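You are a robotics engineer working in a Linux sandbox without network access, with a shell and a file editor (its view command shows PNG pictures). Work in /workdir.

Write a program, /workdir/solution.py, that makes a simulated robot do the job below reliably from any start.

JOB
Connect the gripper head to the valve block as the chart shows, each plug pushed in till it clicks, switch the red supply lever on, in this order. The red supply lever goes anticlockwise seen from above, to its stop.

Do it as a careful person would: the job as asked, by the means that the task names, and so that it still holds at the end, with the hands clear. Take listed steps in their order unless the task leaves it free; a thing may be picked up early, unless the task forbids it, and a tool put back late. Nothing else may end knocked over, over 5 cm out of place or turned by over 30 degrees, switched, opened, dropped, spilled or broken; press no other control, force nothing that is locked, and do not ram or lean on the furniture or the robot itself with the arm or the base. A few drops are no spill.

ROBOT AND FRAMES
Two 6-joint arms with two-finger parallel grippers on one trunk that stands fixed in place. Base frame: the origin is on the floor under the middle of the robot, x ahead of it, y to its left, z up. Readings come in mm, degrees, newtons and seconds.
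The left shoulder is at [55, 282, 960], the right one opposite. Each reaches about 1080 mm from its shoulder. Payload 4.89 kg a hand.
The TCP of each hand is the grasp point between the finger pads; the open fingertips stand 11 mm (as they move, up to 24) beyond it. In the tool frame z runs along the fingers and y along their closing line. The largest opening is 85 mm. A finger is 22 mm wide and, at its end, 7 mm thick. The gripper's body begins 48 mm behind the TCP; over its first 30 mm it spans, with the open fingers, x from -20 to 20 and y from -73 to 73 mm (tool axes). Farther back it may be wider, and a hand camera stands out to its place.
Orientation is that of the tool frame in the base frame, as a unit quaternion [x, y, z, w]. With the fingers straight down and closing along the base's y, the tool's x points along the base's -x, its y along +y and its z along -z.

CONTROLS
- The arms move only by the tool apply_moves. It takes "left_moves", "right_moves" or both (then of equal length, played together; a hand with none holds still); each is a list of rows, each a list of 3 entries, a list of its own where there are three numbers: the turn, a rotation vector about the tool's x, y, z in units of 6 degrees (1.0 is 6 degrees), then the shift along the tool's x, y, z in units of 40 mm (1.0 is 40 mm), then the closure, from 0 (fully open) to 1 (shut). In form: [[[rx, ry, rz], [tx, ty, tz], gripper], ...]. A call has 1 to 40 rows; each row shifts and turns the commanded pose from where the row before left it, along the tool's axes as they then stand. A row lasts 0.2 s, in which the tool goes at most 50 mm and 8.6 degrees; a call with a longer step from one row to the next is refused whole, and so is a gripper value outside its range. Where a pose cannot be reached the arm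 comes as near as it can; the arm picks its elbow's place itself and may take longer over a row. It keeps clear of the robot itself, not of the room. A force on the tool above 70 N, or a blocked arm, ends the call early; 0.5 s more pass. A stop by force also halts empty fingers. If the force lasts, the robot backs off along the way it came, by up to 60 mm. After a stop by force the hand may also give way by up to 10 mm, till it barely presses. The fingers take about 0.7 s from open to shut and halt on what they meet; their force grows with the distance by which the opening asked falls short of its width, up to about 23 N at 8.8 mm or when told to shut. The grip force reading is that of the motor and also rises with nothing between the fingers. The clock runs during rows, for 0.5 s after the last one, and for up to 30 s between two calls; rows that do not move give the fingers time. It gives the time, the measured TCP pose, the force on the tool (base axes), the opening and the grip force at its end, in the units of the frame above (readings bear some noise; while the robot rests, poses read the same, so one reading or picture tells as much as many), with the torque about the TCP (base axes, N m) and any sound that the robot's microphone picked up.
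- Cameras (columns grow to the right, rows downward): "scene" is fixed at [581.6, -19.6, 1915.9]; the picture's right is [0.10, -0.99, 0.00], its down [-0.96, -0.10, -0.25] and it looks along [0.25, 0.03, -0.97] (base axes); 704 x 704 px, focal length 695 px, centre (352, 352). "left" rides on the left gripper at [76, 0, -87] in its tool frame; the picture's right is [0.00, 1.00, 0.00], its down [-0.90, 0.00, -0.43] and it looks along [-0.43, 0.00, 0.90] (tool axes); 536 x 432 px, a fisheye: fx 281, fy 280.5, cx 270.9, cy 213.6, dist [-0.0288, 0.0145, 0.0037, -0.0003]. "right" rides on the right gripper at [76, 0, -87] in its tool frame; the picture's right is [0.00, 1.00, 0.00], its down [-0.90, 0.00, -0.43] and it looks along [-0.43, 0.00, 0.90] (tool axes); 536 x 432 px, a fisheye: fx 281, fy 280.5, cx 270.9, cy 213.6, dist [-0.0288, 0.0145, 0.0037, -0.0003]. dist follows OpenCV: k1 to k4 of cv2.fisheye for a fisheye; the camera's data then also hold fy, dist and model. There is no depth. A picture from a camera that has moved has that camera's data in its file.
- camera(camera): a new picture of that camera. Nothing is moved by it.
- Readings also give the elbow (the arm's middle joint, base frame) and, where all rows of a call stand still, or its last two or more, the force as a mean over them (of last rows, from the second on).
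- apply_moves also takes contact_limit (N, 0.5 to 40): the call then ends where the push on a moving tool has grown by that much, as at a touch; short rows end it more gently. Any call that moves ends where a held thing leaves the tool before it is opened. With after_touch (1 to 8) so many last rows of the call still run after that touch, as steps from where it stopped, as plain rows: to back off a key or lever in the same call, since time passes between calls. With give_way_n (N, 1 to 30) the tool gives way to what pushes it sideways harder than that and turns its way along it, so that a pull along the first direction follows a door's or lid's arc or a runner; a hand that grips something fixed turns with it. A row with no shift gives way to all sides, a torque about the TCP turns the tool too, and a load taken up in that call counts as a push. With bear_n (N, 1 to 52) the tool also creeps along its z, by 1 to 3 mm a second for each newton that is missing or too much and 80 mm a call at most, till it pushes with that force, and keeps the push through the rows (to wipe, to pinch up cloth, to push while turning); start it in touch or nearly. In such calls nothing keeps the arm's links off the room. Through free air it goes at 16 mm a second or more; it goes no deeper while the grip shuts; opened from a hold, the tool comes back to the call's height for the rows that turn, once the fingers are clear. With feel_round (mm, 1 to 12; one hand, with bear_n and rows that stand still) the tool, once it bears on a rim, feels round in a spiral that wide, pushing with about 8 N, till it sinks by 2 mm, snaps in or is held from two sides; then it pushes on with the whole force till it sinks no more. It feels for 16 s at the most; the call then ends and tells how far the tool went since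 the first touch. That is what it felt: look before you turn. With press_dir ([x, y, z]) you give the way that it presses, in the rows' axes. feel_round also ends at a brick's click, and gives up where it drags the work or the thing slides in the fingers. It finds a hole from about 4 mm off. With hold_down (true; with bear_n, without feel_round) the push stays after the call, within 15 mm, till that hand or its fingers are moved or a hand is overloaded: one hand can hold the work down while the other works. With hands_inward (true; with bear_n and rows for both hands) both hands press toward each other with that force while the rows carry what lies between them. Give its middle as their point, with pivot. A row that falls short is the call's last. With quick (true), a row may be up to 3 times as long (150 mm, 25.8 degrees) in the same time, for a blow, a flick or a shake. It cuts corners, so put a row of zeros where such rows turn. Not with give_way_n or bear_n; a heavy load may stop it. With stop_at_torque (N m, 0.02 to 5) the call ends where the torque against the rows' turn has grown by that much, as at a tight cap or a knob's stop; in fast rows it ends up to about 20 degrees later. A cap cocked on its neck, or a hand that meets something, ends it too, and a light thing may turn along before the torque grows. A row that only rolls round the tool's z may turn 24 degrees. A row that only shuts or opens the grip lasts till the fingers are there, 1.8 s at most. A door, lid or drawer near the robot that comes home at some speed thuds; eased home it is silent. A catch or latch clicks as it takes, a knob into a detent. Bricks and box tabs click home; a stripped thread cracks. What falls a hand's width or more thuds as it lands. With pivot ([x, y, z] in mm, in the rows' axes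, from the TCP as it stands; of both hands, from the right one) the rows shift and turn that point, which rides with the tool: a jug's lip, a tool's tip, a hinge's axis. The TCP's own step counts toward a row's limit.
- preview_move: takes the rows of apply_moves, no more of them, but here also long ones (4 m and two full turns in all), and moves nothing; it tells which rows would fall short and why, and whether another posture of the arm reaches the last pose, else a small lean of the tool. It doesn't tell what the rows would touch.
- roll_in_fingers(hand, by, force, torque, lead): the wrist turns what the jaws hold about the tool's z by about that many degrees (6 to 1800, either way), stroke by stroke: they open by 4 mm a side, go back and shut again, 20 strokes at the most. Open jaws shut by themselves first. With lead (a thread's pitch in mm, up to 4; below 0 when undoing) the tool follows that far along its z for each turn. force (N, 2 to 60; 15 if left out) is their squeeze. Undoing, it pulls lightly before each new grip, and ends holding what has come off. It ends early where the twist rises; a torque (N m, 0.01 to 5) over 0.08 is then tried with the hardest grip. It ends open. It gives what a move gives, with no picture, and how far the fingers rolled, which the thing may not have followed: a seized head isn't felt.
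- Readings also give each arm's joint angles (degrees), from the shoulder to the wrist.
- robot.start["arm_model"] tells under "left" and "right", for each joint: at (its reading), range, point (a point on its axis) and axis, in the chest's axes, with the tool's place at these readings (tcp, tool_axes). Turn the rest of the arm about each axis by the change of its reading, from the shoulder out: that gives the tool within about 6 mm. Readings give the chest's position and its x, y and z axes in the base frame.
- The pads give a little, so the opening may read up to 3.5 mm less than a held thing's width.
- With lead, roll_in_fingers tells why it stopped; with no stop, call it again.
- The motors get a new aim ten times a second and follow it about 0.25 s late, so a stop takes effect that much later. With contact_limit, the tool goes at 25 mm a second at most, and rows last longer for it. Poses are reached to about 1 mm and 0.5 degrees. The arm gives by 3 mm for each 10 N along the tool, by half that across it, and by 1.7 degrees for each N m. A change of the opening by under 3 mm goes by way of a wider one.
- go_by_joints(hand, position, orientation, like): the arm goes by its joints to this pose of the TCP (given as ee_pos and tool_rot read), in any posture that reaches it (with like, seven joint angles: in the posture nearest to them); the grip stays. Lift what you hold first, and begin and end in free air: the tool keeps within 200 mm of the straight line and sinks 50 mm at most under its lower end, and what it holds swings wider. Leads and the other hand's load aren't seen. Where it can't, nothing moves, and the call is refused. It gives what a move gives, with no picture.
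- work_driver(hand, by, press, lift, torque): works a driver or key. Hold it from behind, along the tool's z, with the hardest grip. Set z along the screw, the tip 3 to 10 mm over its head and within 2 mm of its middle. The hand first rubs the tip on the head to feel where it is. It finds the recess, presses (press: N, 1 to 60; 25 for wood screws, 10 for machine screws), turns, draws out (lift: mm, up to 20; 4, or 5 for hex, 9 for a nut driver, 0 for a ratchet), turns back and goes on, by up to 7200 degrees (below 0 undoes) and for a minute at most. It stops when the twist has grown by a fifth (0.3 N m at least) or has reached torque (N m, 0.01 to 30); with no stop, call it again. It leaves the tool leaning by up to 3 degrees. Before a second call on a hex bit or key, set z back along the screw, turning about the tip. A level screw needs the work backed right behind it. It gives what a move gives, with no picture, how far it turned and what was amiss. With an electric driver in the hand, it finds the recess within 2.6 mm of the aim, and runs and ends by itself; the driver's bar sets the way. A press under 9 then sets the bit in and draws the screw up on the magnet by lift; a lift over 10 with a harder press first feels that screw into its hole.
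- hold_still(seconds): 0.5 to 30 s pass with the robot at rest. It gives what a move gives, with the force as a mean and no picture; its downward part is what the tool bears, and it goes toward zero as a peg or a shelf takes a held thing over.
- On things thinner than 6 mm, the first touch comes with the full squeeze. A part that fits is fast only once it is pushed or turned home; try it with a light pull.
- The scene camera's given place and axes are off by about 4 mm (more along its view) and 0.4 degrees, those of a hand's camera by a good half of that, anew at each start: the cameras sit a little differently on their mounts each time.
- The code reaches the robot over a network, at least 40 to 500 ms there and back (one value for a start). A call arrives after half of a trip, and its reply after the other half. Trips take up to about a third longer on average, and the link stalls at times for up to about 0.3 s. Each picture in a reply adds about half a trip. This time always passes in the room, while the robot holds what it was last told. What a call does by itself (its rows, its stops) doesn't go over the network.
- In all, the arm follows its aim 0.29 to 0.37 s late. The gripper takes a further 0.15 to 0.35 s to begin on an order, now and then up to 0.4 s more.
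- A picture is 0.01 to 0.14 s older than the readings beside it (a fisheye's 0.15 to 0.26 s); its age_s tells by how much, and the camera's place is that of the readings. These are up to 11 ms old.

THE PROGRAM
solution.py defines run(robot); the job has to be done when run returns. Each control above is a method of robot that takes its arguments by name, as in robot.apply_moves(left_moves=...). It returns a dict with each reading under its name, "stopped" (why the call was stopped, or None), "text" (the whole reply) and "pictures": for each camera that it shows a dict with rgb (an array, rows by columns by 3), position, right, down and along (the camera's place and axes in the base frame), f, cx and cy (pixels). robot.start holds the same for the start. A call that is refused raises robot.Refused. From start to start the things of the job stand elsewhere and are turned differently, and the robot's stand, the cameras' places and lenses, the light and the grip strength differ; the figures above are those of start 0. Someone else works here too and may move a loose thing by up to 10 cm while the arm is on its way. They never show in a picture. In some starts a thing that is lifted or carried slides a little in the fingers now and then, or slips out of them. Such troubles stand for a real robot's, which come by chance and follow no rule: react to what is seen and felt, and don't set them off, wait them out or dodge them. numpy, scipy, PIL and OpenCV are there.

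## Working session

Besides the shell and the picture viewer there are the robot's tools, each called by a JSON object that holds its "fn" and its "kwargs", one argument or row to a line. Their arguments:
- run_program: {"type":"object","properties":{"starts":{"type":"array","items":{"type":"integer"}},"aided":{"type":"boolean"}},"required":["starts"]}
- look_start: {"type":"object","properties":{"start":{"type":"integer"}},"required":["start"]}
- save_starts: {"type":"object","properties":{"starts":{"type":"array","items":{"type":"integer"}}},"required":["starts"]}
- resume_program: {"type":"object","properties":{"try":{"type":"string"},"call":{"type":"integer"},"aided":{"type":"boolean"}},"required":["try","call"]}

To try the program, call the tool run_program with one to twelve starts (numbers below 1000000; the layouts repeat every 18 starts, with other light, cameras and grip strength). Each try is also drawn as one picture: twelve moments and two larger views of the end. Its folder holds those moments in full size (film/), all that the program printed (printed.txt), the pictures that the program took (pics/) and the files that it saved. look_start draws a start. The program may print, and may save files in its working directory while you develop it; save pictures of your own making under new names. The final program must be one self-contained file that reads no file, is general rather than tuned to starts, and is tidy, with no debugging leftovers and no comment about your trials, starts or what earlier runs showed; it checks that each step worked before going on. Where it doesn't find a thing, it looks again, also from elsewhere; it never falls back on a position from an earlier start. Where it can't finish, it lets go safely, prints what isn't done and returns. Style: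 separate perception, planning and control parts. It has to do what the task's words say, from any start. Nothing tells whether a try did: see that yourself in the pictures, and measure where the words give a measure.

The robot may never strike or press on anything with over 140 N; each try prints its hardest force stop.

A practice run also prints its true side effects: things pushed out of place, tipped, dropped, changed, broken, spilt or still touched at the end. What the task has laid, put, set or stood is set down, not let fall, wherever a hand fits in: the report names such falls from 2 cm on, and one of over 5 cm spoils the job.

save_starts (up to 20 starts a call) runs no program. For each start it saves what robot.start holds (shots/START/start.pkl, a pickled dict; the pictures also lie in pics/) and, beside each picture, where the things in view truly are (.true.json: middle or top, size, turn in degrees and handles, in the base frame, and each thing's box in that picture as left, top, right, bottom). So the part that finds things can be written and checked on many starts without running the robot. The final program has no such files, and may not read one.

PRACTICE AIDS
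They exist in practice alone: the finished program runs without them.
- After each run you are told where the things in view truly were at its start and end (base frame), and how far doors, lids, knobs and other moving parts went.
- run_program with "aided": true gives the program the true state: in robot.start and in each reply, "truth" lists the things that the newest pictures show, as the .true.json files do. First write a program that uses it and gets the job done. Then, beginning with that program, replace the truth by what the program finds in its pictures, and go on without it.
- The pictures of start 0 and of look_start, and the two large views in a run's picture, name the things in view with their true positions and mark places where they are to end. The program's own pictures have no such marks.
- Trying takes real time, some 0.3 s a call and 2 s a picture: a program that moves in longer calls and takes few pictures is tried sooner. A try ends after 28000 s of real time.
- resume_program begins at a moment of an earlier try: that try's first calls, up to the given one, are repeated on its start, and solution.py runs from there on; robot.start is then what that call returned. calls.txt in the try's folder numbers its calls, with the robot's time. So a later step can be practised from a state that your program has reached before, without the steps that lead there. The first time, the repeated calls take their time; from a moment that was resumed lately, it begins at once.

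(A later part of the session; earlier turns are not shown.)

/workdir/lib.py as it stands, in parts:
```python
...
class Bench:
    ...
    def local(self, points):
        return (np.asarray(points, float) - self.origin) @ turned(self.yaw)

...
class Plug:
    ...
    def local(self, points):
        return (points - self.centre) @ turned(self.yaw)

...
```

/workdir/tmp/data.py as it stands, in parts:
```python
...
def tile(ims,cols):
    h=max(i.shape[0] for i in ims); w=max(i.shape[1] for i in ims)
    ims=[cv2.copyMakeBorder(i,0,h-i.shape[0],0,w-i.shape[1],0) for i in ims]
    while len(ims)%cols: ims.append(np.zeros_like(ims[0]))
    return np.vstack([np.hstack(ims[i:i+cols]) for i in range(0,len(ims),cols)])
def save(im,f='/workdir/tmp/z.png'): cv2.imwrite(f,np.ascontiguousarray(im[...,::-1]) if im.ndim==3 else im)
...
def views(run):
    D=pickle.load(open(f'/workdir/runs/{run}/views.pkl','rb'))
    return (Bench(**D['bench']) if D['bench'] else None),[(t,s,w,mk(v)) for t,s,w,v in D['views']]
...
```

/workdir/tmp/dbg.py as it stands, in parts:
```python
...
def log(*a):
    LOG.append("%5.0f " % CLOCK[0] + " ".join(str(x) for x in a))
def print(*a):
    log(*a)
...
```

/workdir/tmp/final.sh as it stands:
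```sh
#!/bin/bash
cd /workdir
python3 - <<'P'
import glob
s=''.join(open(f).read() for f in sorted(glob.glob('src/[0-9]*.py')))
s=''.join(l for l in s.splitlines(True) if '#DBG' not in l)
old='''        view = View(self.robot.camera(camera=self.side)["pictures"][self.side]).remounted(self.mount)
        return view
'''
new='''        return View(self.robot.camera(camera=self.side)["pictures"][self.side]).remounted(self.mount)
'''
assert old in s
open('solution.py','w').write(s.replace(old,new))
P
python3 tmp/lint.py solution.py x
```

{"fn": "run_program", "kwargs": {
  "starts": [0,2,7,10,13,16]
}}

```text
start 0: the program ran to its end; ended at 670 s after 226 calls; force stops 0; side effects: none; picture: runs/038_start0/film.png
truly, at the start (base frame, mm): blue air line middle [668.0, 420.0, 728.0]; air coupling middle [812.0, 366.0, 737.0], turned -117.0 degrees; air coupling middle [735.0, 370.0, 737.0], turned -117.0 degrees; blue air line middle [843.0, 243.0, 733.0]; air coupling middle [996.0, 253.0, 737.0], turned -91.0 degrees; air coupling middle [926.0, 223.0, 737.0], turned -91.0 degrees; blue air line middle [680.0, 275.0, 734.0]; air coupling middle [817.0, 206.0, 737.0], turned -122.0 degrees; air coupling middle [741.0, 216.0, 737.0], turned -121.0 degrees; blue air line middle [869.0, -387.0, 733.0]; air coupling middle [934.0, -333.0, 737.0], turned -62.0 degrees; air coupling middle [1011.0, -328.0, 737.0], turned -62.0 degrees; grey sensor lead middle [912.0, -274.0, 733.0]; sensor plug middle [988.0, -221.0, 737.0], turned -115.0 degrees; sensor plug middle [1038.0, -279.0, 737.0], turned -115.0 degrees; grey sensor lead middle [686.0, -464.0, 733.0]
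truly, at the end (base frame, mm): blue air line middle [715.0, -9.0, 755.0]; air coupling middle [802.0, 131.0, 775.0], turned -90.0 degrees; air coupling middle [802.0, -157.0, 775.0], turned 92.0 degrees; blue air line middle [725.0, 51.0, 759.0]; air coupling middle [802.0, -89.0, 775.0], turned 90.0 degrees; air coupling middle [802.0, 165.0, 775.0], turned -90.0 degrees; blue air line middle [711.0, -13.0, 760.0]; air coupling middle [802.0, -123.0, 775.0], turned -90.0 degrees; air coupling middle [802.0, 63.0, 775.0], turned -90.0 degrees; blue air line middle [704.0, -294.0, 740.0]; air coupling middle [798.0, -309.0, 737.0], turned -140.0 degrees; air coupling middle [823.0, -336.0, 739.0], turned -85.0 degrees; grey sensor lead middle [912.0, -274.0, 733.0]; sensor plug middle [988.0, -221.0, 737.0], turned -115.0 degrees; sensor plug middle [1038.0, -279.0, 737.0], turned -115.0 degrees; grey sensor lead middle [847.0, -436.0, 733.0]
669.4 0   669 Done: all leads are connected and the supply is on.

start 2: the program ran to its end; ended at 683 s after 270 calls; force stops 0; side effects: none; picture: runs/038_start2/film.png
truly, at the start (base frame, mm): blue air line middle [356.0, 141.0, 733.0]; air coupling middle [478.0, 234.0, 737.0], turned -57.0 degrees; air coupling middle [436.0, 170.0, 737.0], turned -57.0 degrees; blue air line middle [530.0, 184.0, 733.0]; air coupling middle [629.0, 302.0, 737.0], turned -45.0 degrees; air coupling middle [602.0, 231.0, 737.0], turned -45.0 degrees; blue air line middle [620.0, 136.0, 734.0]; air coupling middle [718.0, 229.0, 737.0], turned -30.0 degrees; air coupling middle [710.0, 153.0, 737.0], turned -30.0 degrees; blue air line middle [983.0, -242.0, 733.0]; air coupling middle [1003.0, -160.0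, 737.0], turned -26.0 degrees; air coupling middle [1062.0, -110.0, 737.0], turned -26.0 degrees; grey sensor lead middle [889.0, -421.0, 733.0]; sensor plug middle [928.0, -345.0, 737.0], turned -40.0 degrees; sensor plug middle [996.0, -311.0, 737.0], turned -39.0 degrees; grey sensor lead middle [993.0, -441.0, 733.0]
truly, at the end (base frame, mm): blue air line middle [551.0, 98.0, 759.0]; air coupling middle [700.0, 164.0, 748.0], turned -52.0 degrees; air coupling middle [552.0, -23.0, 737.0], turned -115.0 degrees; blue air line middle [653.0, -137.0, 762.0]; air coupling middle [616.0, 23.0, 775.0], turned -45.0 degrees; air coupling middle [819.0, -181.0, 775.0], turned 134.0 degrees; blue air line middle [620.0, 136.0, 734.0]; air coupling middle [718.0, 229.0, 737.0], turned -30.0 degrees; air coupling middle [710.0, 153.0, 737.0], turned -31.0 degrees; blue air line middle [983.0, -242.0, 733.0]; air coupling middle [1003.0, -160.0, 737.0], turned -26.0 degrees; air coupling middle [1062.0, -110.0, 737.0], turned -26.0 degrees; grey sensor lead middle [725.0, -216.0, 750.0]; sensor plug middle [843.0, -205.0, 774.0], turned 138.0 degrees; sensor plug middle [712.0, -73.0, 775.0], turned -45.0 degrees; grey sensor lead middle [754.0, -184.0, 760.0]
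682.8 0   683 Done: all leads are connected and the supply is on.

start 7: the program ran to its end; ended at 1344 s after 484 calls; force stops 0; side effects: none; picture: runs/038_start7/film.png
truly, at the start (base frame, mm): blue air line middle [741.0, 369.0, 733.0]; air coupling middle [894.0, 388.0, 737.0], turned -88.0 degrees; air coupling middle [825.0, 353.0, 737.0], turned -88.0 degrees; blue air line middle [895.0, 396.0, 733.0]; air coupling middle [1040.0, 344.0, 737.0], turned -115.0 degrees; air coupling middle [963.0, 345.0, 737.0], turned -113.0 degrees; blue air line middle [717.0, 272.0, 733.0]; air coupling middle [866.0, 310.0, 737.0], turned -80.0 degrees; air coupling middle [803.0, 268.0, 737.0], turned -80.0 degrees; blue air line middle [948.0, -189.0, 735.0]; air coupling middle [1017.0, -125.0, 737.0], turned -119.0 degrees; air coupling middle [1063.0, -186.0, 737.0], turned -119.0 degrees; grey sensor lead middle [858.0, -330.0, 733.0]; sensor plug middle [940.0, -308.0, 737.0], turned -85.0 degrees; sensor plug middle [1012.0, -333.0, 737.0], turned -88.0 degrees; grey sensor lead middle [847.0, -375.0, 733.0]
truly, at the end (base frame, mm): blue air line middle [755.0, 92.0, 764.0]; air coupling middle [852.0, 215.0, 775.0], turned -90.0 degrees; air coupling middle [852.0, -39.0, 775.0], turned 90.0 degrees; blue air line middle [769.0, 71.0, 762.0]; air coupling middle [852.0, -5.0, 775.0], turned -93.0 degrees; air coupling middle [852.0, 147.0, 775.0], turned -90.0 degrees; blue air line middle [764.0, 28.0, 751.0]; air coupling middle [851.0, 181.0, 775.0], turned -89.0 degrees; air coupling middle [852.0, -107.0, 775.0], turned -90.0 degrees; blue air line middle [764.0, 26.0, 762.0]; air coupling middle [852.0,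 -73.0, 775.0], turned 90.0 degrees; air coupling middle [851.0, 113.0, 775.0], turned -90.0 degrees; grey sensor lead middle [758.0, -30.0, 759.0]; sensor plug middle [852.0, 45.0, 774.0], turned -93.0 degrees; sensor plug middle [852.0, -141.0, 775.0], turned 90.0 degrees; grey sensor lead middle [756.0, -55.0, 756.0]
1344.3 1  1344 Done: all leads are connected and the supply is on.

start 10: the program ran to its end; ended at 482 s after 185 calls; force stops 1, the hardest at 86 N; side effects: none; picture: runs/038_start10/film.png
truly, at the start (base frame, mm): blue air line middle [931.0, 504.0, 732.0]; air coupling middle [1082.0, 475.0, 737.0], turned -106.0 degrees; air coupling middle [1006.0, 465.0, 737.0], turned -106.0 degrees; blue air line middle [761.0, 445.0, 733.0]; air coupling middle [910.0, 407.0, 737.0], turned -109.0 degrees; air coupling middle [834.0, 400.0, 737.0], turned -109.0 degrees; blue air line middle [711.0, 393.0, 733.0]; air coupling middle [860.0, 355.0, 737.0], turned -109.0 degrees; air coupling middle [784.0, 348.0, 737.0], turned -109.0 degrees; blue air line middle [689.0, -147.0, 733.0]; air coupling middle [774.0, -143.0, 737.0], turned -100.0 degrees; air coupling middle [838.0, -185.0, 737.0], turned -100.0 degrees; grey sensor lead middle [933.0, -164.0, 736.0]; sensor plug middle [1014.0, -170.0, 737.0], turned -117.0 degrees; sensor plug middle [1063.0, -229.0, 737.0], turned -117.0 degrees; grey sensor lead middle [870.0, -238.0, 733.0]
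truly, at the end (base frame, mm): blue air line middle [756.0, 143.0, 757.0]; air coupling middle [852.0, 11.0, 775.0], turned 91.0 degrees; air coupling middle [852.0, 265.0, 775.0], turned -90.0 degrees; blue air line middle [1039.0, -14.0, 747.0]; air coupling middle [992.0, 158.0, 737.0], turned -124.0 degrees; air coupling middle [918.0, -94.0, 799.0], turned -111.0 degrees; blue air line middle [1119.0, 129.0, 733.0]; air coupling middle [1056.0, -33.0, 737.0], turned 147.0 degrees; air coupling middle [1001.0, 181.0, 737.0], turned 97.0 degrees; blue air line middle [765.0, 94.0, 752.0]; air coupling middle [852.0, 231.0, 775.0], turned -90.0 degrees; air coupling middle [852.0, -57.0, 775.0], turned -90.0 degrees; grey sensor lead middle [933.0, -164.0, 736.0]; sensor plug middle [1014.0, -170.0, 737.0], turned -117.0 degrees; sensor plug middle [1063.0, -229.0, 737.0], turned -117.0 degrees; grey sensor lead middle [870.0, -239.0, 733.0]
482.4 1   482 Done: all leads are connected and the supply is on.

start 13: the program ran to its end; ended at 690 s after 239 calls; force stops 0; side effects: hk line a on the floor; hk line b on the floor; picture: runs/038_start13/film.png
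truly, at the start (base frame, mm): blue air line middle [740.0, 452.0, 733.0]; air coupling middle [893.0, 440.0, 737.0], turned -99.0 degrees; air coupling middle [819.0, 420.0, 737.0], turned -99.0 degrees; blue air line middle [862.0, 381.0, 737.0]; air coupling middle [1005.0, 396.0, 737.0], turned 110.0 degrees; air coupling middle [942.0, 342.0, 737.0], turned 62.0 degrees; blue air line middle [854.0, 334.0, 733.0]; air coupling middle [1000.0, 285.0, 737.0], turned -115.0 degrees; air coupling middle [923.0, 285.0, 737.0], turned -110.0 degrees; blue air line middle [856.0, -218.0, 735.0]; air coupling middle [946.0, -200.0, 737.0], turned -116.0 degrees; air coupling middle [995.0, -259.0, 737.0], turned -116.0 degrees; grey sensor lead middle [709.0, -313.0, 733.0]; sensor plug middle [791.0, -291.0, 737.0], turned -88.0 degrees; sensor plug middle [862.0, -319.0, 737.0], turned -88.0 degrees; grey sensor lead middle [756.0, -408.0, 733.0]
truly, at the end (base frame, mm): blue air line middle [740.0, 452.0, 733.0]; air coupling middle [893.0, 440.0, 737.0], turned -99.0 degrees; air coupling middle [819.0, 420.0, 737.0], turned -99.0 degrees; blue air line middle [732.0, 45.0, 753.0]; air coupling middle [802.0, 181.0, 775.0], turned 90.0 degrees; air coupling middle [802.0, -107.0, 775.0], turned 90.0 degrees; blue air line middle [854.0, 334.0, 733.0]; air coupling middle [1000.0, 285.0, 737.0], turned -115.0 degrees; air coupling middle [923.0, 285.0, 737.0], turned -110.0 degrees; blue air line middle [178.0, -496.0, 20.0]; air coupling middle [188.0, -642.0, 16.0], turned 45.0 degrees; air coupling middle [73.0, -392.0, 17.0], turned -36.0 degrees; grey sensor lead middle [708.0, -54.0, 748.0]; sensor plug middle [800.0, -175.0, 774.0], turned 91.0 degrees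; sensor plug middle [802.0, 79.0, 774.0], turned 95.0 degrees; grey sensor lead middle [714.0, -68.0, 760.0]
689.4 0   689 Done: all leads are connected and the supply is on.

start 16: the program ran to its end; ended at 589 s after 239 calls; force stops 0; side effects: none; picture: runs/038_start16/film.png
truly, at the start (base frame, mm): blue air line middle [340.0, 144.0, 732.0]; air coupling middle [469.0, 228.0, 737.0], turned -62.0 degrees; air coupling middle [422.0, 167.0, 737.0], turned -62.0 degrees; blue air line middle [376.0, 71.0, 733.0]; air coupling middle [509.0, 149.0, 737.0], turned -64.0 degrees; air coupling middle [459.0, 91.0, 737.0], turned -64.0 degrees; blue air line middle [673.0, 88.0, 787.0]; air coupling middle [717.0, 189.0, 737.0], turned -14.0 degrees; air coupling middle [731.0, 114.0, 737.0], turned -14.0 degrees; blue air line middle [967.0, -345.0, 733.0]; air coupling middle [991.0, -271.0, 737.0], turned -9.0 degrees; air coupling middle [1032.0, -207.0, 737.0], turned -9.0 degrees; grey sensor lead middle [962.0, -252.0, 733.0]; sensor plug middle [979.0, -169.0, 737.0], turned -24.0 degrees; sensor plug middle [1037.0, -118.0, 737.0], turned -24.0 degrees; grey sensor lead middle [955.0, -500.0, 733.0]
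truly, at the end (base frame, mm): blue air line middle [667.0, -136.0, 762.0]; air coupling middle [615.0, 23.0, 775.0], turned 129.0 degrees; air coupling middle [819.0, -181.0, 775.0], turned 135.0 degrees; blue air line middle [611.0, -104.0, 752.0]; air coupling middle [771.0, -133.0, 775.0], turned -45.0 degrees; air coupling middle [591.0, 46.0, 774.0], turned 135.0 degrees; blue air line middle [671.0, 86.0, 788.0]; air coupling middle [716.0, 189.0, 737.0], turned -21.0 degrees; air coupling middle [731.0, 114.0, 737.0], turned -11.0 degrees; blue air line middle [903.0, -386.0, 740.0]; air coupling middle [934.0, -282.0, 739.0], turned -24.0 degrees; air coupling middle [908.0, -327.0, 741.0], turned 81.0 degrees; grey sensor lead middle [962.0, -252.0, 733.0]; sensor plug middle [979.0, -169.0, 737.0], turned -24.0 degrees; sensor plug middle [1037.0, -118.0, 737.0], turned -25.0 degrees; grey sensor lead middle [723.0, -205.0, 759.0]
589.3 0   589 Done: all leads are connected and the supply is on.
```

```bash
cd /workdir && for s in 0 2 7 10 13 16; do echo "== $s"; grep -E 'SABOT|bar |lifted|pinched|Trouble|STOP.*force|snagged|DRAG|   at ' runs/038_start$s/log.txt | cut -c1-170; done
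```

```text
== 0
  220    at [172.6 200.5 560. ]
  244    * SABOTAGE draped at 151 air line
  246    bar left 0.02 [ 17. 199.  88.] -30.0
  256    bar right 0.02 [  17. -159.   88.] 60.0
  256    * lifted: False
  562    at [ 181.6 -164.5  557.6]
  586    * SABOTAGE draped at -112 air line
  588    bar right 0.39 [  17. -162.   88.] 10.0
  588 DRAG * off the bar right [  17. -162.   97.] 4.0 10.0 4.906646108627319
  599    STOP stopped in row 4 (right hand): the force on the tool changed by as much as was asked; the commanded pose now l
  601    pinched 3.3 [ 0.  -0.1  1.3]
  661    * lifted: True
== 2
  203    at [ 164.4 -124.   560.1]
  226    * SABOTAGE draped at -183 sensor lead
  228    bar right 0.26 [  17. -172.   88.] 30.0
  228 DRAG * off the bar right [  17. -172.   97.] 12.0 10.0 5.194943046569824
  236    STOP stopped in row 5 (right hand): the force on the tool changed by as much as was asked; the commanded pose now l
  238    pinched 3.0 [0.  0.3 0.6]
  296    * lifted: True
  520    STOP stopped in row 6 (right hand): the force on the tool changed by as much as was asked; the commanded pose now l
  525    STOP stopped in row 6 (right hand): the force on the tool changed by as much as was asked; the commanded pose now l
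  533    STOP stopped in row 8 (right hand): the force on the tool changed by as much as was asked; the commanded pose now l
  643    at [196.8 175.6 557. ]
  666    * SABOTAGE draped at 179 air line
  667    bar left 0.03 [ 17. 150.  88.] -20.0
  675    bar right 0.02 [  17. -101.   88.] -40.0
  675    * lifted: False
== 7
  189    at [105.3 102.1 560.9]
  211    * SABOTAGE draped at 115 air line
  213    bar left 0.30 [ 17. 139.  88.] -30.0
  213 DRAG * off the bar left [ 17. 139.  97.] -12.0 10.0 4.830270147323608
  221    STOP stopped in row 6 (left hand): the force on the tool changed by as much as was asked; the commanded pose now li
  222    pinched 2.7 [0.7 0.8 0.4]
  281    * lifted: True
  557    at [ 125.4 -204.5  563.3]
  580    * SABOTAGE draped at -183 sensor lead
  582    bar right 0.03 [  17. -154.   88.] 10.0
  591    bar left 0.03 [ 17. 151.  88.] -20.0
  591    * lifted: False
  594 Trouble: the left arm's move ended early: out of reach
  750    bar left 0.06 [ 17. 159.  88.] -60.0
  759    bar right 0.03 [  17. -156.   88.] 10.0
  767 DRAG left [-135.2  295.4    7. ] yaw 171 tilt 10 cost 1.1 to [143.7 365.   19. ]
  782    STOP stopped in row 3 (left hand): the force on the tool changed by as much as was asked; the commanded pose now li
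  784    pinched 3.3 [ 0.  -0.5 -0.4]
  955    bar right 0.03 [ 17. -94.  88.] 60.0
  964    bar left 0.05 [ 17. 150.  88.] -60.0
  981 DRAG right [  91.7 -255.9    7. ] yaw 57 tilt 20 cost 3.0 to [ -96.4 -372.    19. ]
  992    STOP stopped in row 3 (right hand): the force on the tool changed by as much as was asked; the commanded pose now l
  994    pinched 3.1 [-0.8 -0.2  0.6]
 1335    STOP stopped in row 19 (left hand): the force on the tool changed by as much as was asked; the commanded pose now l
== 10
  178    at [137.6 151.8 561. ]
  201    * SABOTAGE draped at 132 air line
  203    bar left 0.27 [ 17. 191.  88.] -50.0
  203 DRAG * off the bar left [ 17. 191.  97.] -20.0 20.0 6.754025411605835
  210    STOP stopped in row 4 (left hand): the force on the tool changed by as much as was asked; the commanded pose now li
  211    pinched 2.7 [0.2 0.2 0.5]
  267    * lifted: True
  289 Trouble: the left arm's move ended early: stopped in row 8 (left hand): the held thing left the tool; the commanded pose is now the measured one
  452    at [122.4 118.8 560.1]
  459    STOP stopped in row 31 (left hand): the force on the tool passed its limit at 86 N (the readings are from after the
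  465    * SABOTAGE draped at 136 air line
  466    bar left 0.02 [ 17. 150.  88.] -50.0
  475    bar right 0.06 [  17. -150.   88.] 60.0
  475    * lifted: False
== 13
  226    at [133.8 -91.8 558.4]
  249    * SABOTAGE draped at -104 sensor lead
  252    bar right 0.25 [  17. -185.   88.] -20.0
  252 DRAG * off the bar right [  17. -185.   97.] -8.0 10.0 6.060893154144287
  261    STOP stopped in row 6 (right hand): the force on the tool changed by as much as was asked; the commanded pose now l
  263    pinched 3.3 [-0.9  0.3  1.4]
  321    * lifted: True
  384    STOP stopped in row 7 (right hand): the force on the tool changed by as much as was asked; the commanded pose now l
  584    at [124.9 -75.1 560.9]
  608    * SABOTAGE draped at -69 air line
  610    bar right 0.44 [  17. -200.   88.] -20.0
  610 DRAG * off the bar right [  17. -200.   97.] -8.0 0.0 12.312815761566162
  618    STOP stopped in row 6 (right hand): the force on the tool changed by as much as was asked; the commanded pose now l
  619    pinched 2.2 [0.  0.5 1.4]
  681    * lifted: True
== 16
  137    STOP stopped in row 8 (left hand): the force on the tool changed by as much as was asked; the commanded pose now li
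  177    at [194.9 149.9 560.1]
  199    * SABOTAGE draped at 146 air line
  201    bar left 0.02 [ 17. 205.  88.] -50.0
  209    bar right 0.02 [  17. -100.   88.] -60.0
  209    * lifted: False
  385    STOP stopped in row 8 (left hand): the force on the tool changed by as much as was asked; the commanded pose now li
  491    at [ 164.3 -122.2  555.5]
  514    * SABOTAGE draped at -142 air line
  515    bar right 0.53 [  17. -126.   88.] 10.0
  515 DRAG * off the bar right [  17. -126.   97.] 4.0 10.0 4.743855333328247
  522    STOP stopped in row 5 (right hand): the force on the tool changed by as much as was asked; the commanded pose now l
  524    pinched 2.6 [ 0.3 -0.8  1. ]
  582    * lifted: True
```

```bash
cd /workdir/tmp && cat > v3.py <<'E'
from data import *
import sys,re
ims=[]
for s in sys.argv[2:]:
    run=f'{sys.argv[1]}_start{s}'
    b,V=views(run)
    for l in open(f'../runs/{run}/log.txt'):
        if 'SABOT' in l:
            t=float(l.split()[0])
            tl=[float(x.split()[0]) for x in open(f'../runs/{run}/log.txt') if 'lifted' in x and float(x.split()[0])>=t]
            for tt in (t,tl[0] if tl else t+20):
                v=next(x for x in V if x[0]>tt+0.6)
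                im=cv2.resize(np.ascontiguousarray(v[3].rgb[::-1,::-1]),None,fx=0.74,fy=0.74,interpolation=cv2.INTER_AREA)
                ims.append(cv2.putText(im,f'{s} t{v[0]:.0f}',(5,20),0,0.6,(255,255,0),2))
save(tile(ims,4))
E
python3 v3.py 038 0 2 7 10 13 16
```

```text
(no output)
```

View /workdir/tmp/z.png

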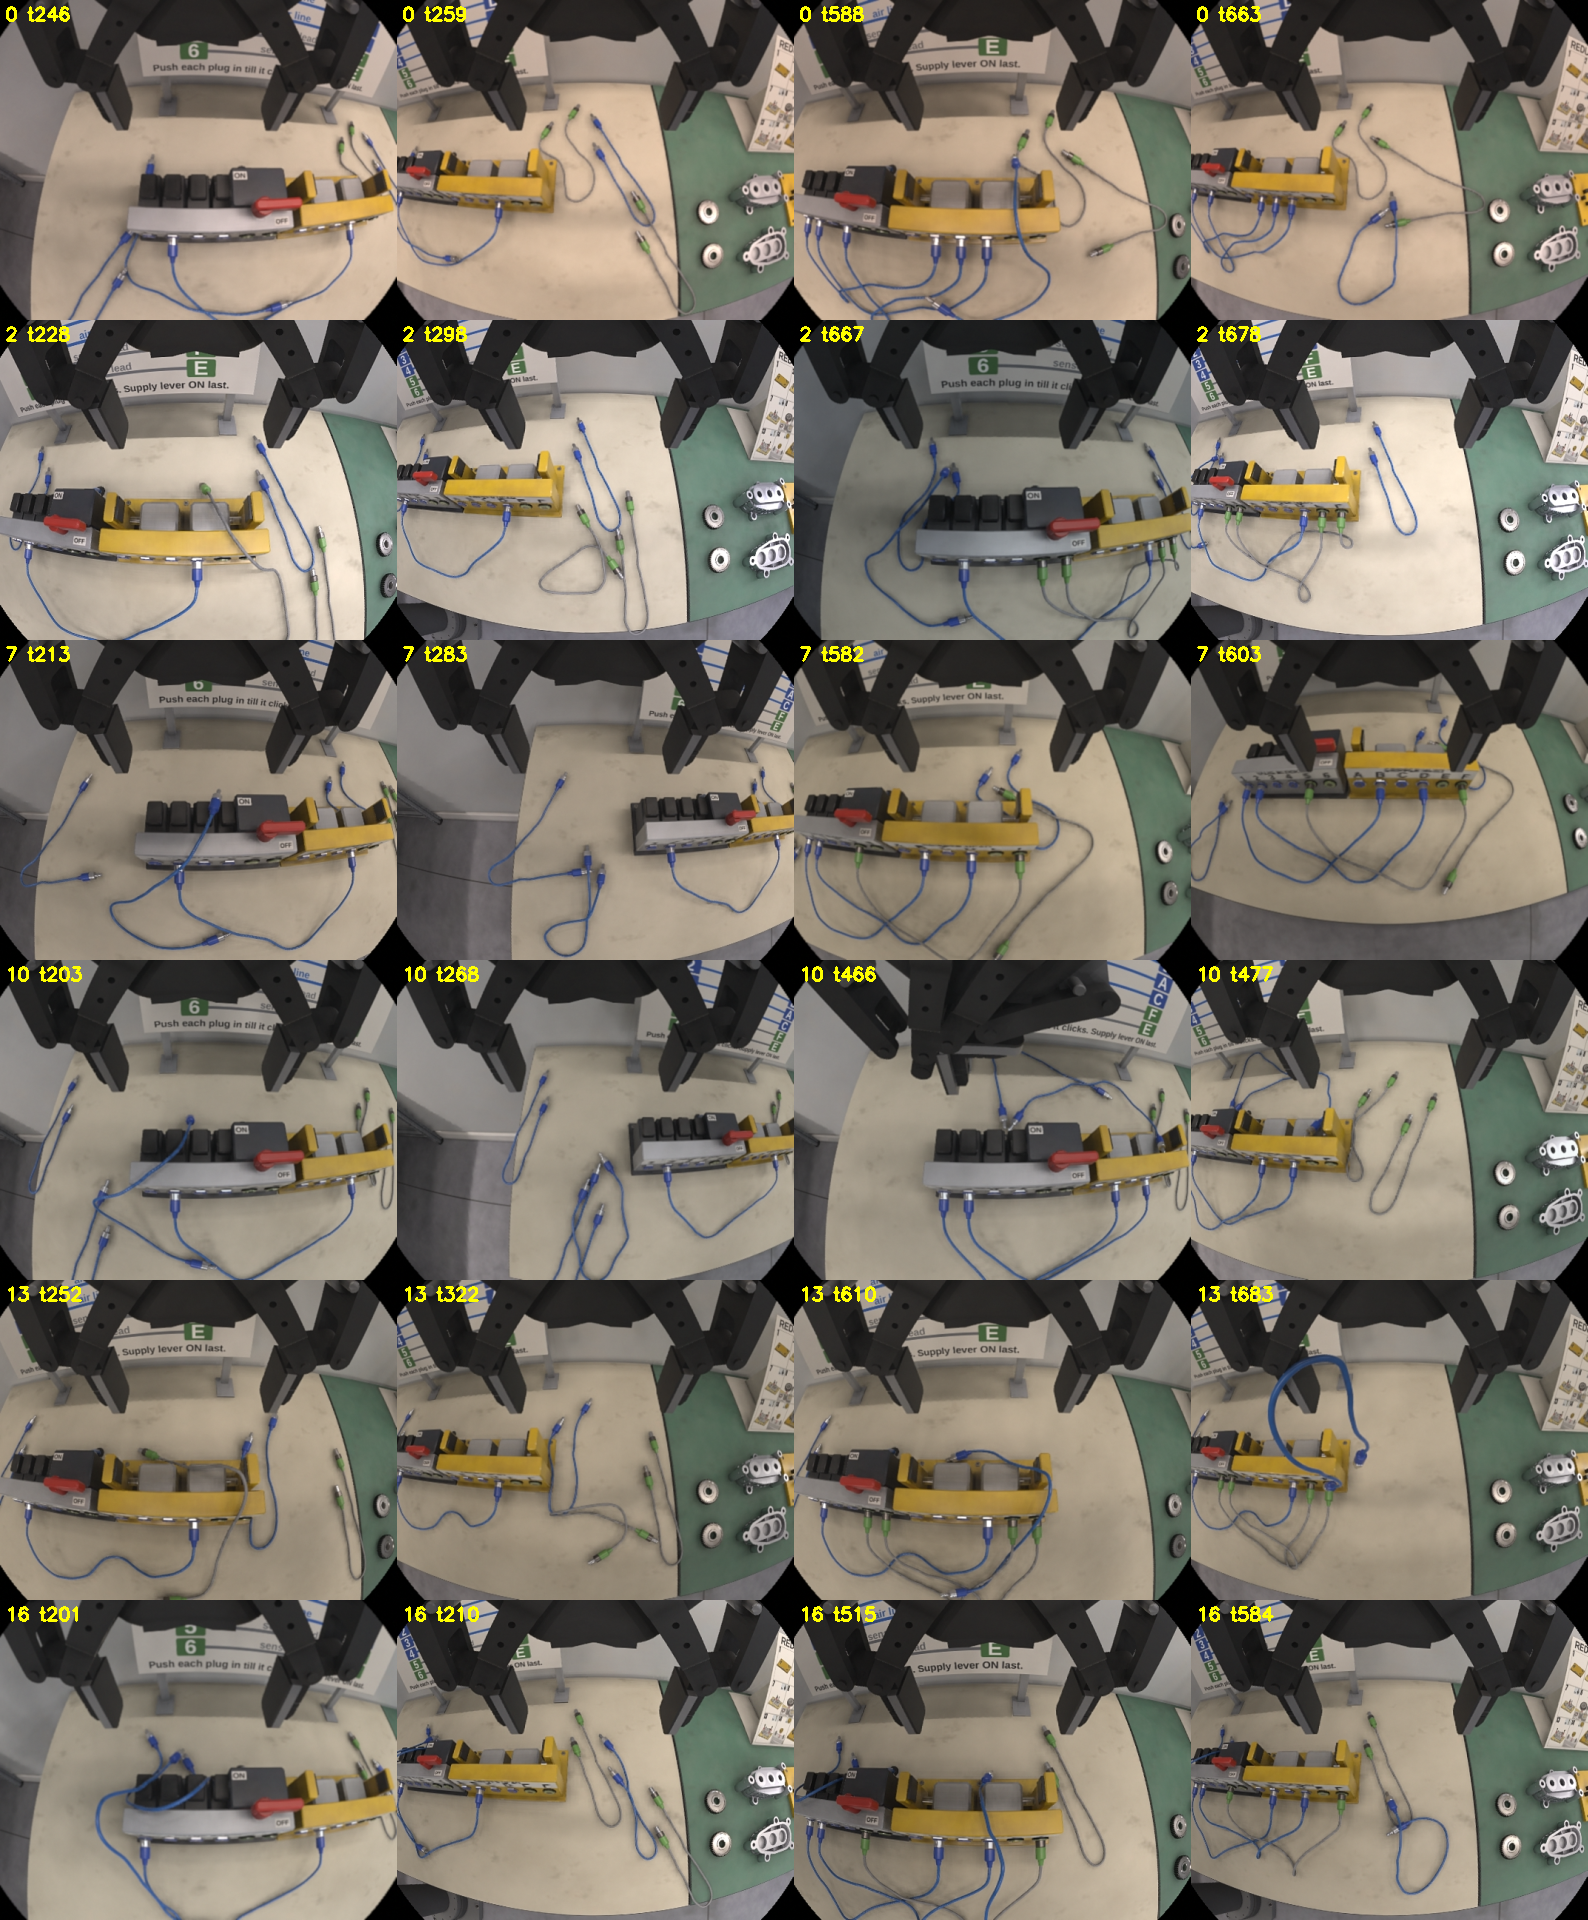

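```bash
cd /workdir && tail -14 runs/038_start13/log.txt | cut -c1-200; tail -22 runs/038_start13/calls.txt | tr '\n' ';'; ls runs/038_start13/film runs/038_start10/film; grep -B8 -A4 'passed its limit' runs/038_start10/log.txt | cut -c1-250; cd tmp; python3 - <<'E'
from data import *
b,V=views('038_start13')
ims=[cv2.resize(np.ascontiguousarray(v.rgb[::-1,::-1]),None,fx=1.4,fy=1.4) for t,s,w,v in V[-2:]]
for t,s,w,v in V[-2:]: print(t,w,b.local(v.tool[0]))
b,V=views('038_start10')
ims+=[cv2.resize(np.ascontiguousarray(v.rgb[::-1,::-1]),None,fx=1.4,fy=1.4) for t,s,w,v in V[-4:-2]]
save(tile(ims,2))
E
```

```text
  566    above [-0.7  1.9  0.3] [ 0.1 -0.3  0.2]
  568    lowered [-0.5  0.8 -0. ] [ 0.2  0.2 -0.4] None
  570    shut 14.0 [-0.3  0.  -0.1]
  584    at [124.9 -75.1 560.9]
  608    * SABOTAGE draped at -69 air line
  610    bar right 0.44 [  17. -200.   88.] -20.0
  610 DRAG * off the bar right [  17. -200.   97.] -8.0 0.0 12.312815761566162
  614    above [0.2 1.1 1.9] [-0.2 -0.1 -0. ]
  616    lowered [-0.5 -0.5 -0.1] [ 0.2 -0.9 -0.2] None
  618    STOP stopped in row 6 (right hand): the force on the tool changed by as much as was asked; the commanded pose now l
  619    pinched 2.2 [0.  0.5 1.4]
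  681    * lifted: True
  689 Not done: these ports have no plug: 1, 3, 4, A, B, C.
  689 Done: all leads are connected and the supply is on.
218 597.3 s apply_moves;219 598.9 s apply_moves;220 607.5 s apply_moves;221 609.5 s apply_moves;222 609.9 s camera;223 612.0 s apply_moves;224 613.8 s apply_moves;225 615.8 s apply_moves;226 617.8 s apply_moves;227 619.4 s apply_moves;228 628.5 s apply_moves;229 638.1 s apply_moves;230 647.3 s apply_moves;231 656.4 s apply_moves;232 665.4 s apply_moves;233 667.8 s apply_moves;234 669.7 s apply_moves;235 678.7 s apply_moves;236 680.9 s apply_moves;237 682.9 s apply_moves;238 683.3 s camera;239 689.4 s apply_moves;runs/038_start10/film:
00_0s.png
01_18s.png
02_55s.png
03_77s.png
04_112s.png
05_133s.png
06_172s.png
07_220s.png
08_284s.png
09_336s.png
10_417s.png
11_482s.png

runs/038_start13/film:
00_0s.png
01_24s.png
02_51s.png
03_85s.png
04_117s.png
05_152s.png
06_211s.png
07_272s.png
08_350s.png
09_440s.png
10_553s.png
11_690s.png
  392    pushed depth 13.6 [-13.3   4.5   1.2] heard: snap
  404 Port B: the plug is home.
  412    hover (array([-0.1,  1.3,  0. ]), 2, np.float64(0.07)) (np.float32(3.9), 0.0)
  412    crowding 0.28
  416    above [-1.2 -0.2  1.1] [ 0.4  0.3 -0.3]
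  417    lowered [-0.3  1.7 -0.7] [-0.3  0.2  0.9] None
  423    shut 14.5 [-0.7  0.5  2.2]
  452    at [122.4 118.8 560.1]
  459    STOP stopped in row 31 (left hand): the force on the tool passed its limit at 86 N (the readings are from after the
  465    * SABOTAGE draped at 136 air line
  466    bar left 0.02 [ 17. 150.  88.] -50.0
  475    bar right 0.06 [  17. -150.   88.] 60.0
  475    * lifted: False
609.5 85.2 [  59.69 -130.34  243.58]
682.9 85.5 [  -0.38 -292.05  288.08]
```

View /workdir/tmp/z.png

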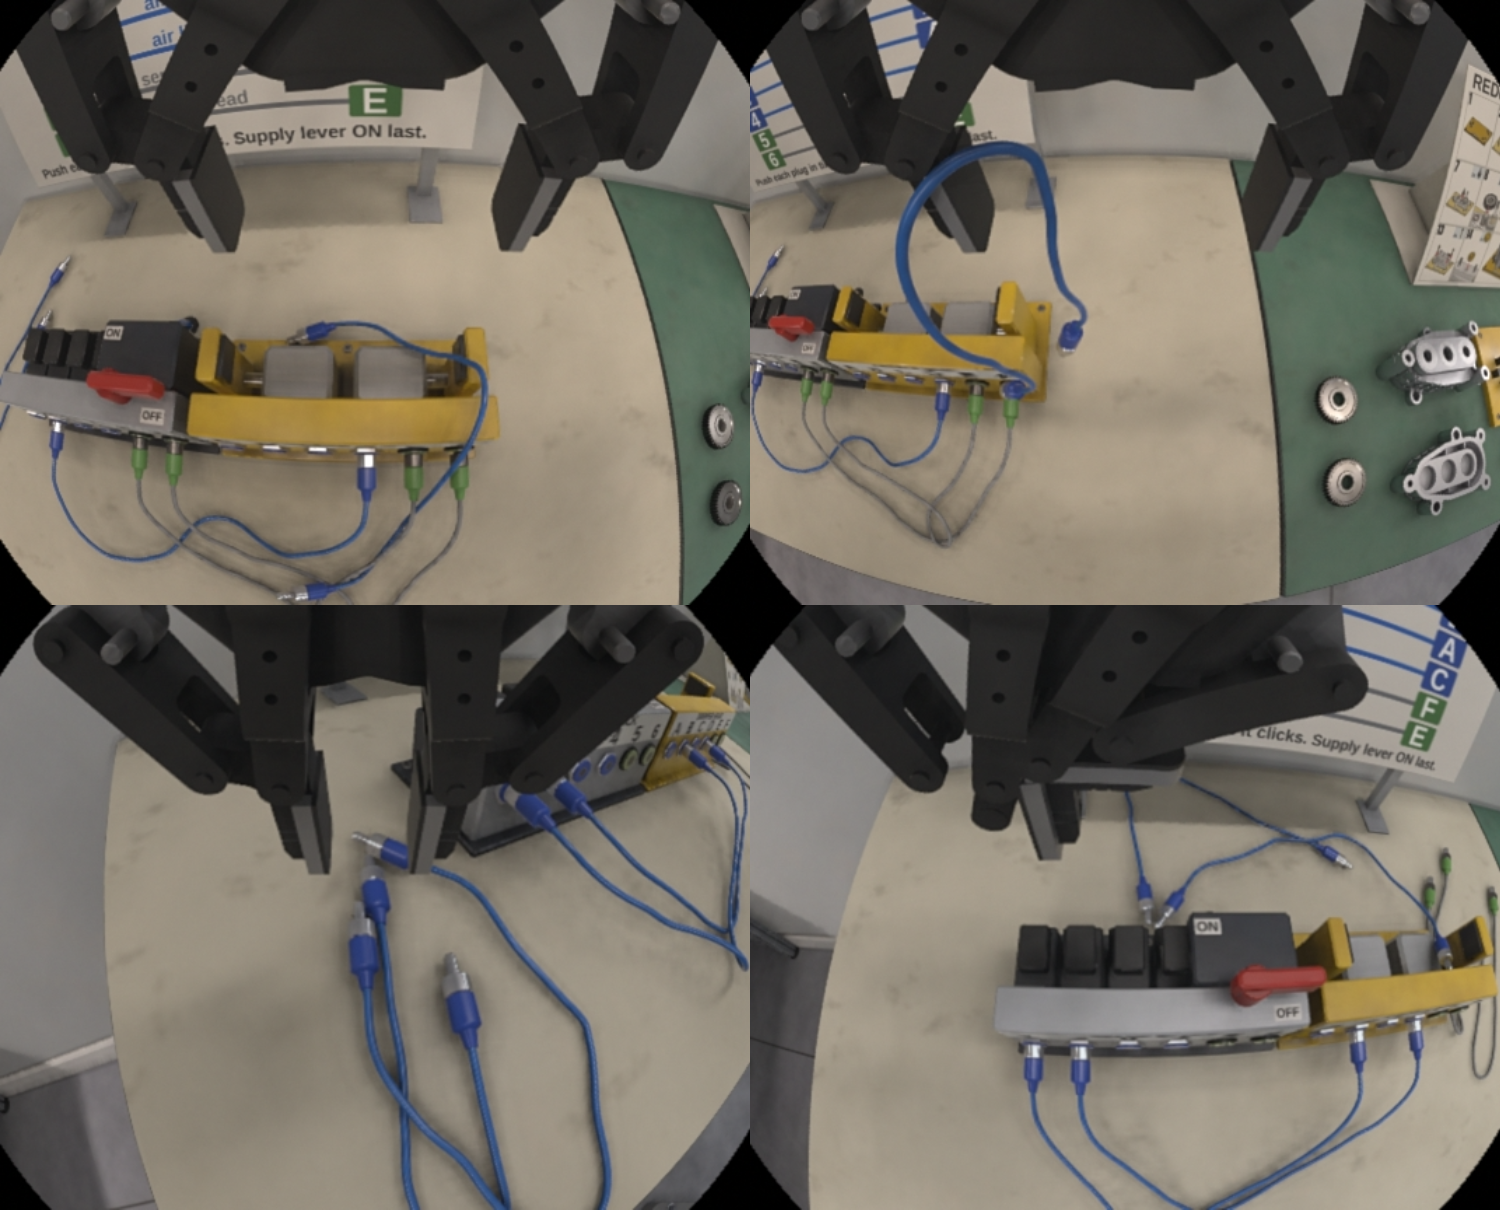

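```bash
cd /workdir && grep -B6 -A6 'out of reach' runs/038_start7/log.txt | cut -c1-250; grep -h -E 'SHORT|ended early:' runs/03[458]*/log.txt | cut -c1-200 | head -20
```

```text
  557    at [ 125.4 -204.5  563.3]
  580    * SABOTAGE draped at -183 sensor lead
  582    bar right 0.03 [  17. -154.   88.] 10.0
  591    bar left 0.03 [ 17. 151.  88.] -20.0
  591    * lifted: False
  594    ended early: [ 870.4  311.4 1032.9] [ 862.   310.1 1019.3]
  594 Trouble: the left arm's move ended early: out of reach
  606 LEAD x right [-152.1 -169.     7. ] yaw 145 tilt 10 twist 0 cost 0.1 plugs 2
  613    hover (array([-1.9,  0.8,  0. ]), 2, np.float64(0.03)) (np.float32(0.1), 0.0)
  613    crowding 0.00
  615    above [ 0.5 -0.6  3.3] [-0.   0.1 -0.2]
  617    lowered [ 0.2 -1.5  0.1] [-0.8 -0.4  0.5] None
  618    shut 13.5 [-0.9 -0.7 -0.3]
   45    SHORT n: row 11 (row 11: the arm would meet the robot's body; short by 9.0 mm and 2.0 degrees)
   40    SHORT n: row 11 (row 11: the arm would meet the robot's body; short by 10.0 mm and 2.0 degrees)
   50    SHORT n: row 11 (row 11: the arm would meet the robot's body; short by 10.0 mm and 2.0 degrees)
  852 Trouble: the right arm's move ended early: stopped in row 11 (right hand): the held thing left the tool; the commanded pose is now the measured one
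   75 Trouble: the right arm's move ended early: stopped in row 2 (right hand): the held thing left the tool; the commanded pose is now the measured one
   86 Trouble: the left arm's move ended early: stopped in row 16 (left hand): the held thing left the tool; the commanded pose is now the measured one
   42    SHORT n: row 11 (row 11: the arm would meet the robot's body; short by 8.0 mm and 2.0 degrees)
   39    SHORT n: row 11 (row 11: the arm would meet the robot's body; short by 10.0 mm and 2.0 degrees)
  394 Trouble: the right arm's move ended early: stopped in row 4 (right hand): the held thing left the tool; the commanded pose is now the measured one
  289 Trouble: the left arm's move ended early: stopped in row 8 (left hand): the held thing left the tool; the commanded pose is now the measured one
   39    SHORT n: row 11 (row 11: the arm would meet the robot's body; short by 9.0 mm and 2.0 degrees)
  594    ended early: [ 870.4  311.4 1032.9] [ 862.   310.1 1019.3]
  594 Trouble: the left arm's move ended early: out of reach
```

```bash
cd /workdir && cp -r src tmp/src_038 && tmp/final.sh && diff tmp/final_036.py solution.py; python3 - <<'E'
import random,os,re
used={int(re.search(r'start(\d+)',d).group(1)) for d in os.listdir('/workdir/runs') if 'start' in d}|{int(d) for d in os.listdir('/workdir/shots') if d.isdigit()}
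random.seed(77)
out=[]
for batch in range(6):
    b=[]
    for k in range(12):
        lay=(batch*12+k)%18
        while True:
            n=random.randrange(2000,55000)*18+lay
            if n not in used: break
        used.add(n); b.append(n)
    print(b)
print(884742%18)
E
```

```text
undefined []
1921 lines; 0 over 120; 120 max
27c27,28
< BAR_Z = 86.0
---
> BAR_X, BAR_Z = 17.0, 86.0
> BARE_BAR = {"left": (80.0, 206.0), "right": (-206.0, -12.0)}
714a716,729
> def cable_on_bar(view, bench, side):
>     """(bench point, heading) of a cable that lies across the bare top of one block, or None."""
>     rgb, spots = view.rgb.astype(np.float32), lattice([BAR_X], np.arange(*BARE_BAR[side]), [BAR_Z + 2.0])
>     crossings = []
>     for yaw in np.arange(-60.0, 61.0, 10.0):
>         lines = spots[:, None] + np.outer(np.arange(-11.0, 12.0), heading(yaw))
>         cable, *flanks = (view.sample(rgb, bench.world(lines + step * heading(yaw + 90.0))) for step in (0, -5, 5))
>         contrasts = [np.linalg.norm(cable - bar, axis=-1) / (np.linalg.norm(bar, axis=-1) + 20.0) for bar in flanks]
>         contrast = np.percentile(np.min(contrasts, axis=0), 20, axis=1)
>         crossings.append((contrast.max(), spots[contrast.argmax()], yaw))
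>     contrast, spot, yaw = max(crossings, key=lambda crossing: crossing[0])
>     return (spot, yaw) if contrast > 0.1 else None
> 
> 
859a875,880
> def lifting_way(pinch, goal):
>     """The way of a pinched place of a cable, for the whole lead to be lifted off the blocks and laid out at a goal."""
>     high = LEAD_LENGTH + 60.0
>     return [np.r_[pinch[:2], high], (80.0, goal[1], high), (-120.0, goal[1], PLUG_RADIUS + 12.0)]
> 
> 
1020a1042,1047
>     def bar_grasp(self, spot, yaw, seated):
>         """The best grasp on a cable that crosses the top of a block, or None."""
>         places = [Plug("cable", spot + (PLUG_RADIUS + 2.0) * UP, share * yaw) for share in (0.8, 0.4)]
>         return min((grasp for place in places for grasp in self.grasps(place, seated, (0.0,))),
>                    key=lambda grasp: grasp.cost, default=None)
> 
1443c1470
<         arm.shift(-4.0 * UP, speed=6.0, contact_limit=2.5)
---
>         arm.shift(-9.0 * UP, speed=6.0, contact_limit=2.5)
1449c1476,1477
<             passed = np.linspace(start, np.r_[arm.aim[:2], start[2]], 11)[:9]
---
>             passed = np.linspace(start, arm.aim, 11)[:9]
>             passed[:, 2] = bench.table_z + PLUG_RADIUS + offset[2]
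1666,1667c1694
<         hands, planner = self.hands, self.planner
<         outside = np.copysign(310.0, plug.centre[1])
---
>         planner, outside = self.planner, np.copysign(310.0, plug.centre[1])
1675a1703,1719
>         self.haul(grasp, way, 20.0, tug=7.0)
>         return True
> 
>     def lift_off_blocks(self):
>         """Lifts a lead that lies across a block and lays it down beside them; False where there is none to take."""
>         for side in self.sides():
>             view = self.hands.view_from(side, mirrored(side, (60, 130, 240)) + self.sidestep())
>             crossing = cable_on_bar(view, self.bench, side)
>             grasp = crossing and self.planner.bar_grasp(*crossing, self.seated)
>             if grasp:
>                 way = lifting_way(grasp.plug.centre, self.planner.spot_aside(grasp.plug))
>                 self.haul(grasp, way, grasp.opening, self.tug())
>                 return True
>         return False
> 
>     def haul(self, grasp, way, opening, tug):
>         hands, planner = self.hands, self.planner
1679c1723
<         hands.arm.aim_fingers(20.0)
---
>         hands.arm.aim_fingers(opening)
1682,1683c1726
<         hands.drag_cable(grasp, way, tug=7.0)
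<         return True
---
>         hands.drag_cable(grasp, way, tug)
1719c1762,1763
<             if any(self.draw_out(plug, grasp) for plug in ([grasp.plug] if grasp else wanted)):
---
>             wanted = [grasp.plug] if grasp else wanted
>             if (not grasp and self.lift_off_blocks()) or any(self.draw_out(plug, grasp) for plug in wanted):
[978660, 334117, 420446, 268761, 319684, 263813, 171726, 380833, 597788, 694125, 757162, 316541]
[207606, 691753, 779954, 815901, 626560, 38879, 366228, 69445, 622460, 239691, 970798, 261581]
[634452, 494359, 251720, 427041, 415234, 174377, 138846, 685975, 954626, 343131, 665908, 590039]
[277794, 302113, 262118, 120783, 131494, 272075, 858480, 696715, 552266, 738261, 866782, 671537]
[126012, 153787, 981374, 870477, 908584, 286145, 912636, 423955, 139520, 147963, 716530, 580091]
[129588, 957967, 961064, 670617, 161614, 356771, 560658, 775723, 952412, 687237, 179314, 450557]
6
```

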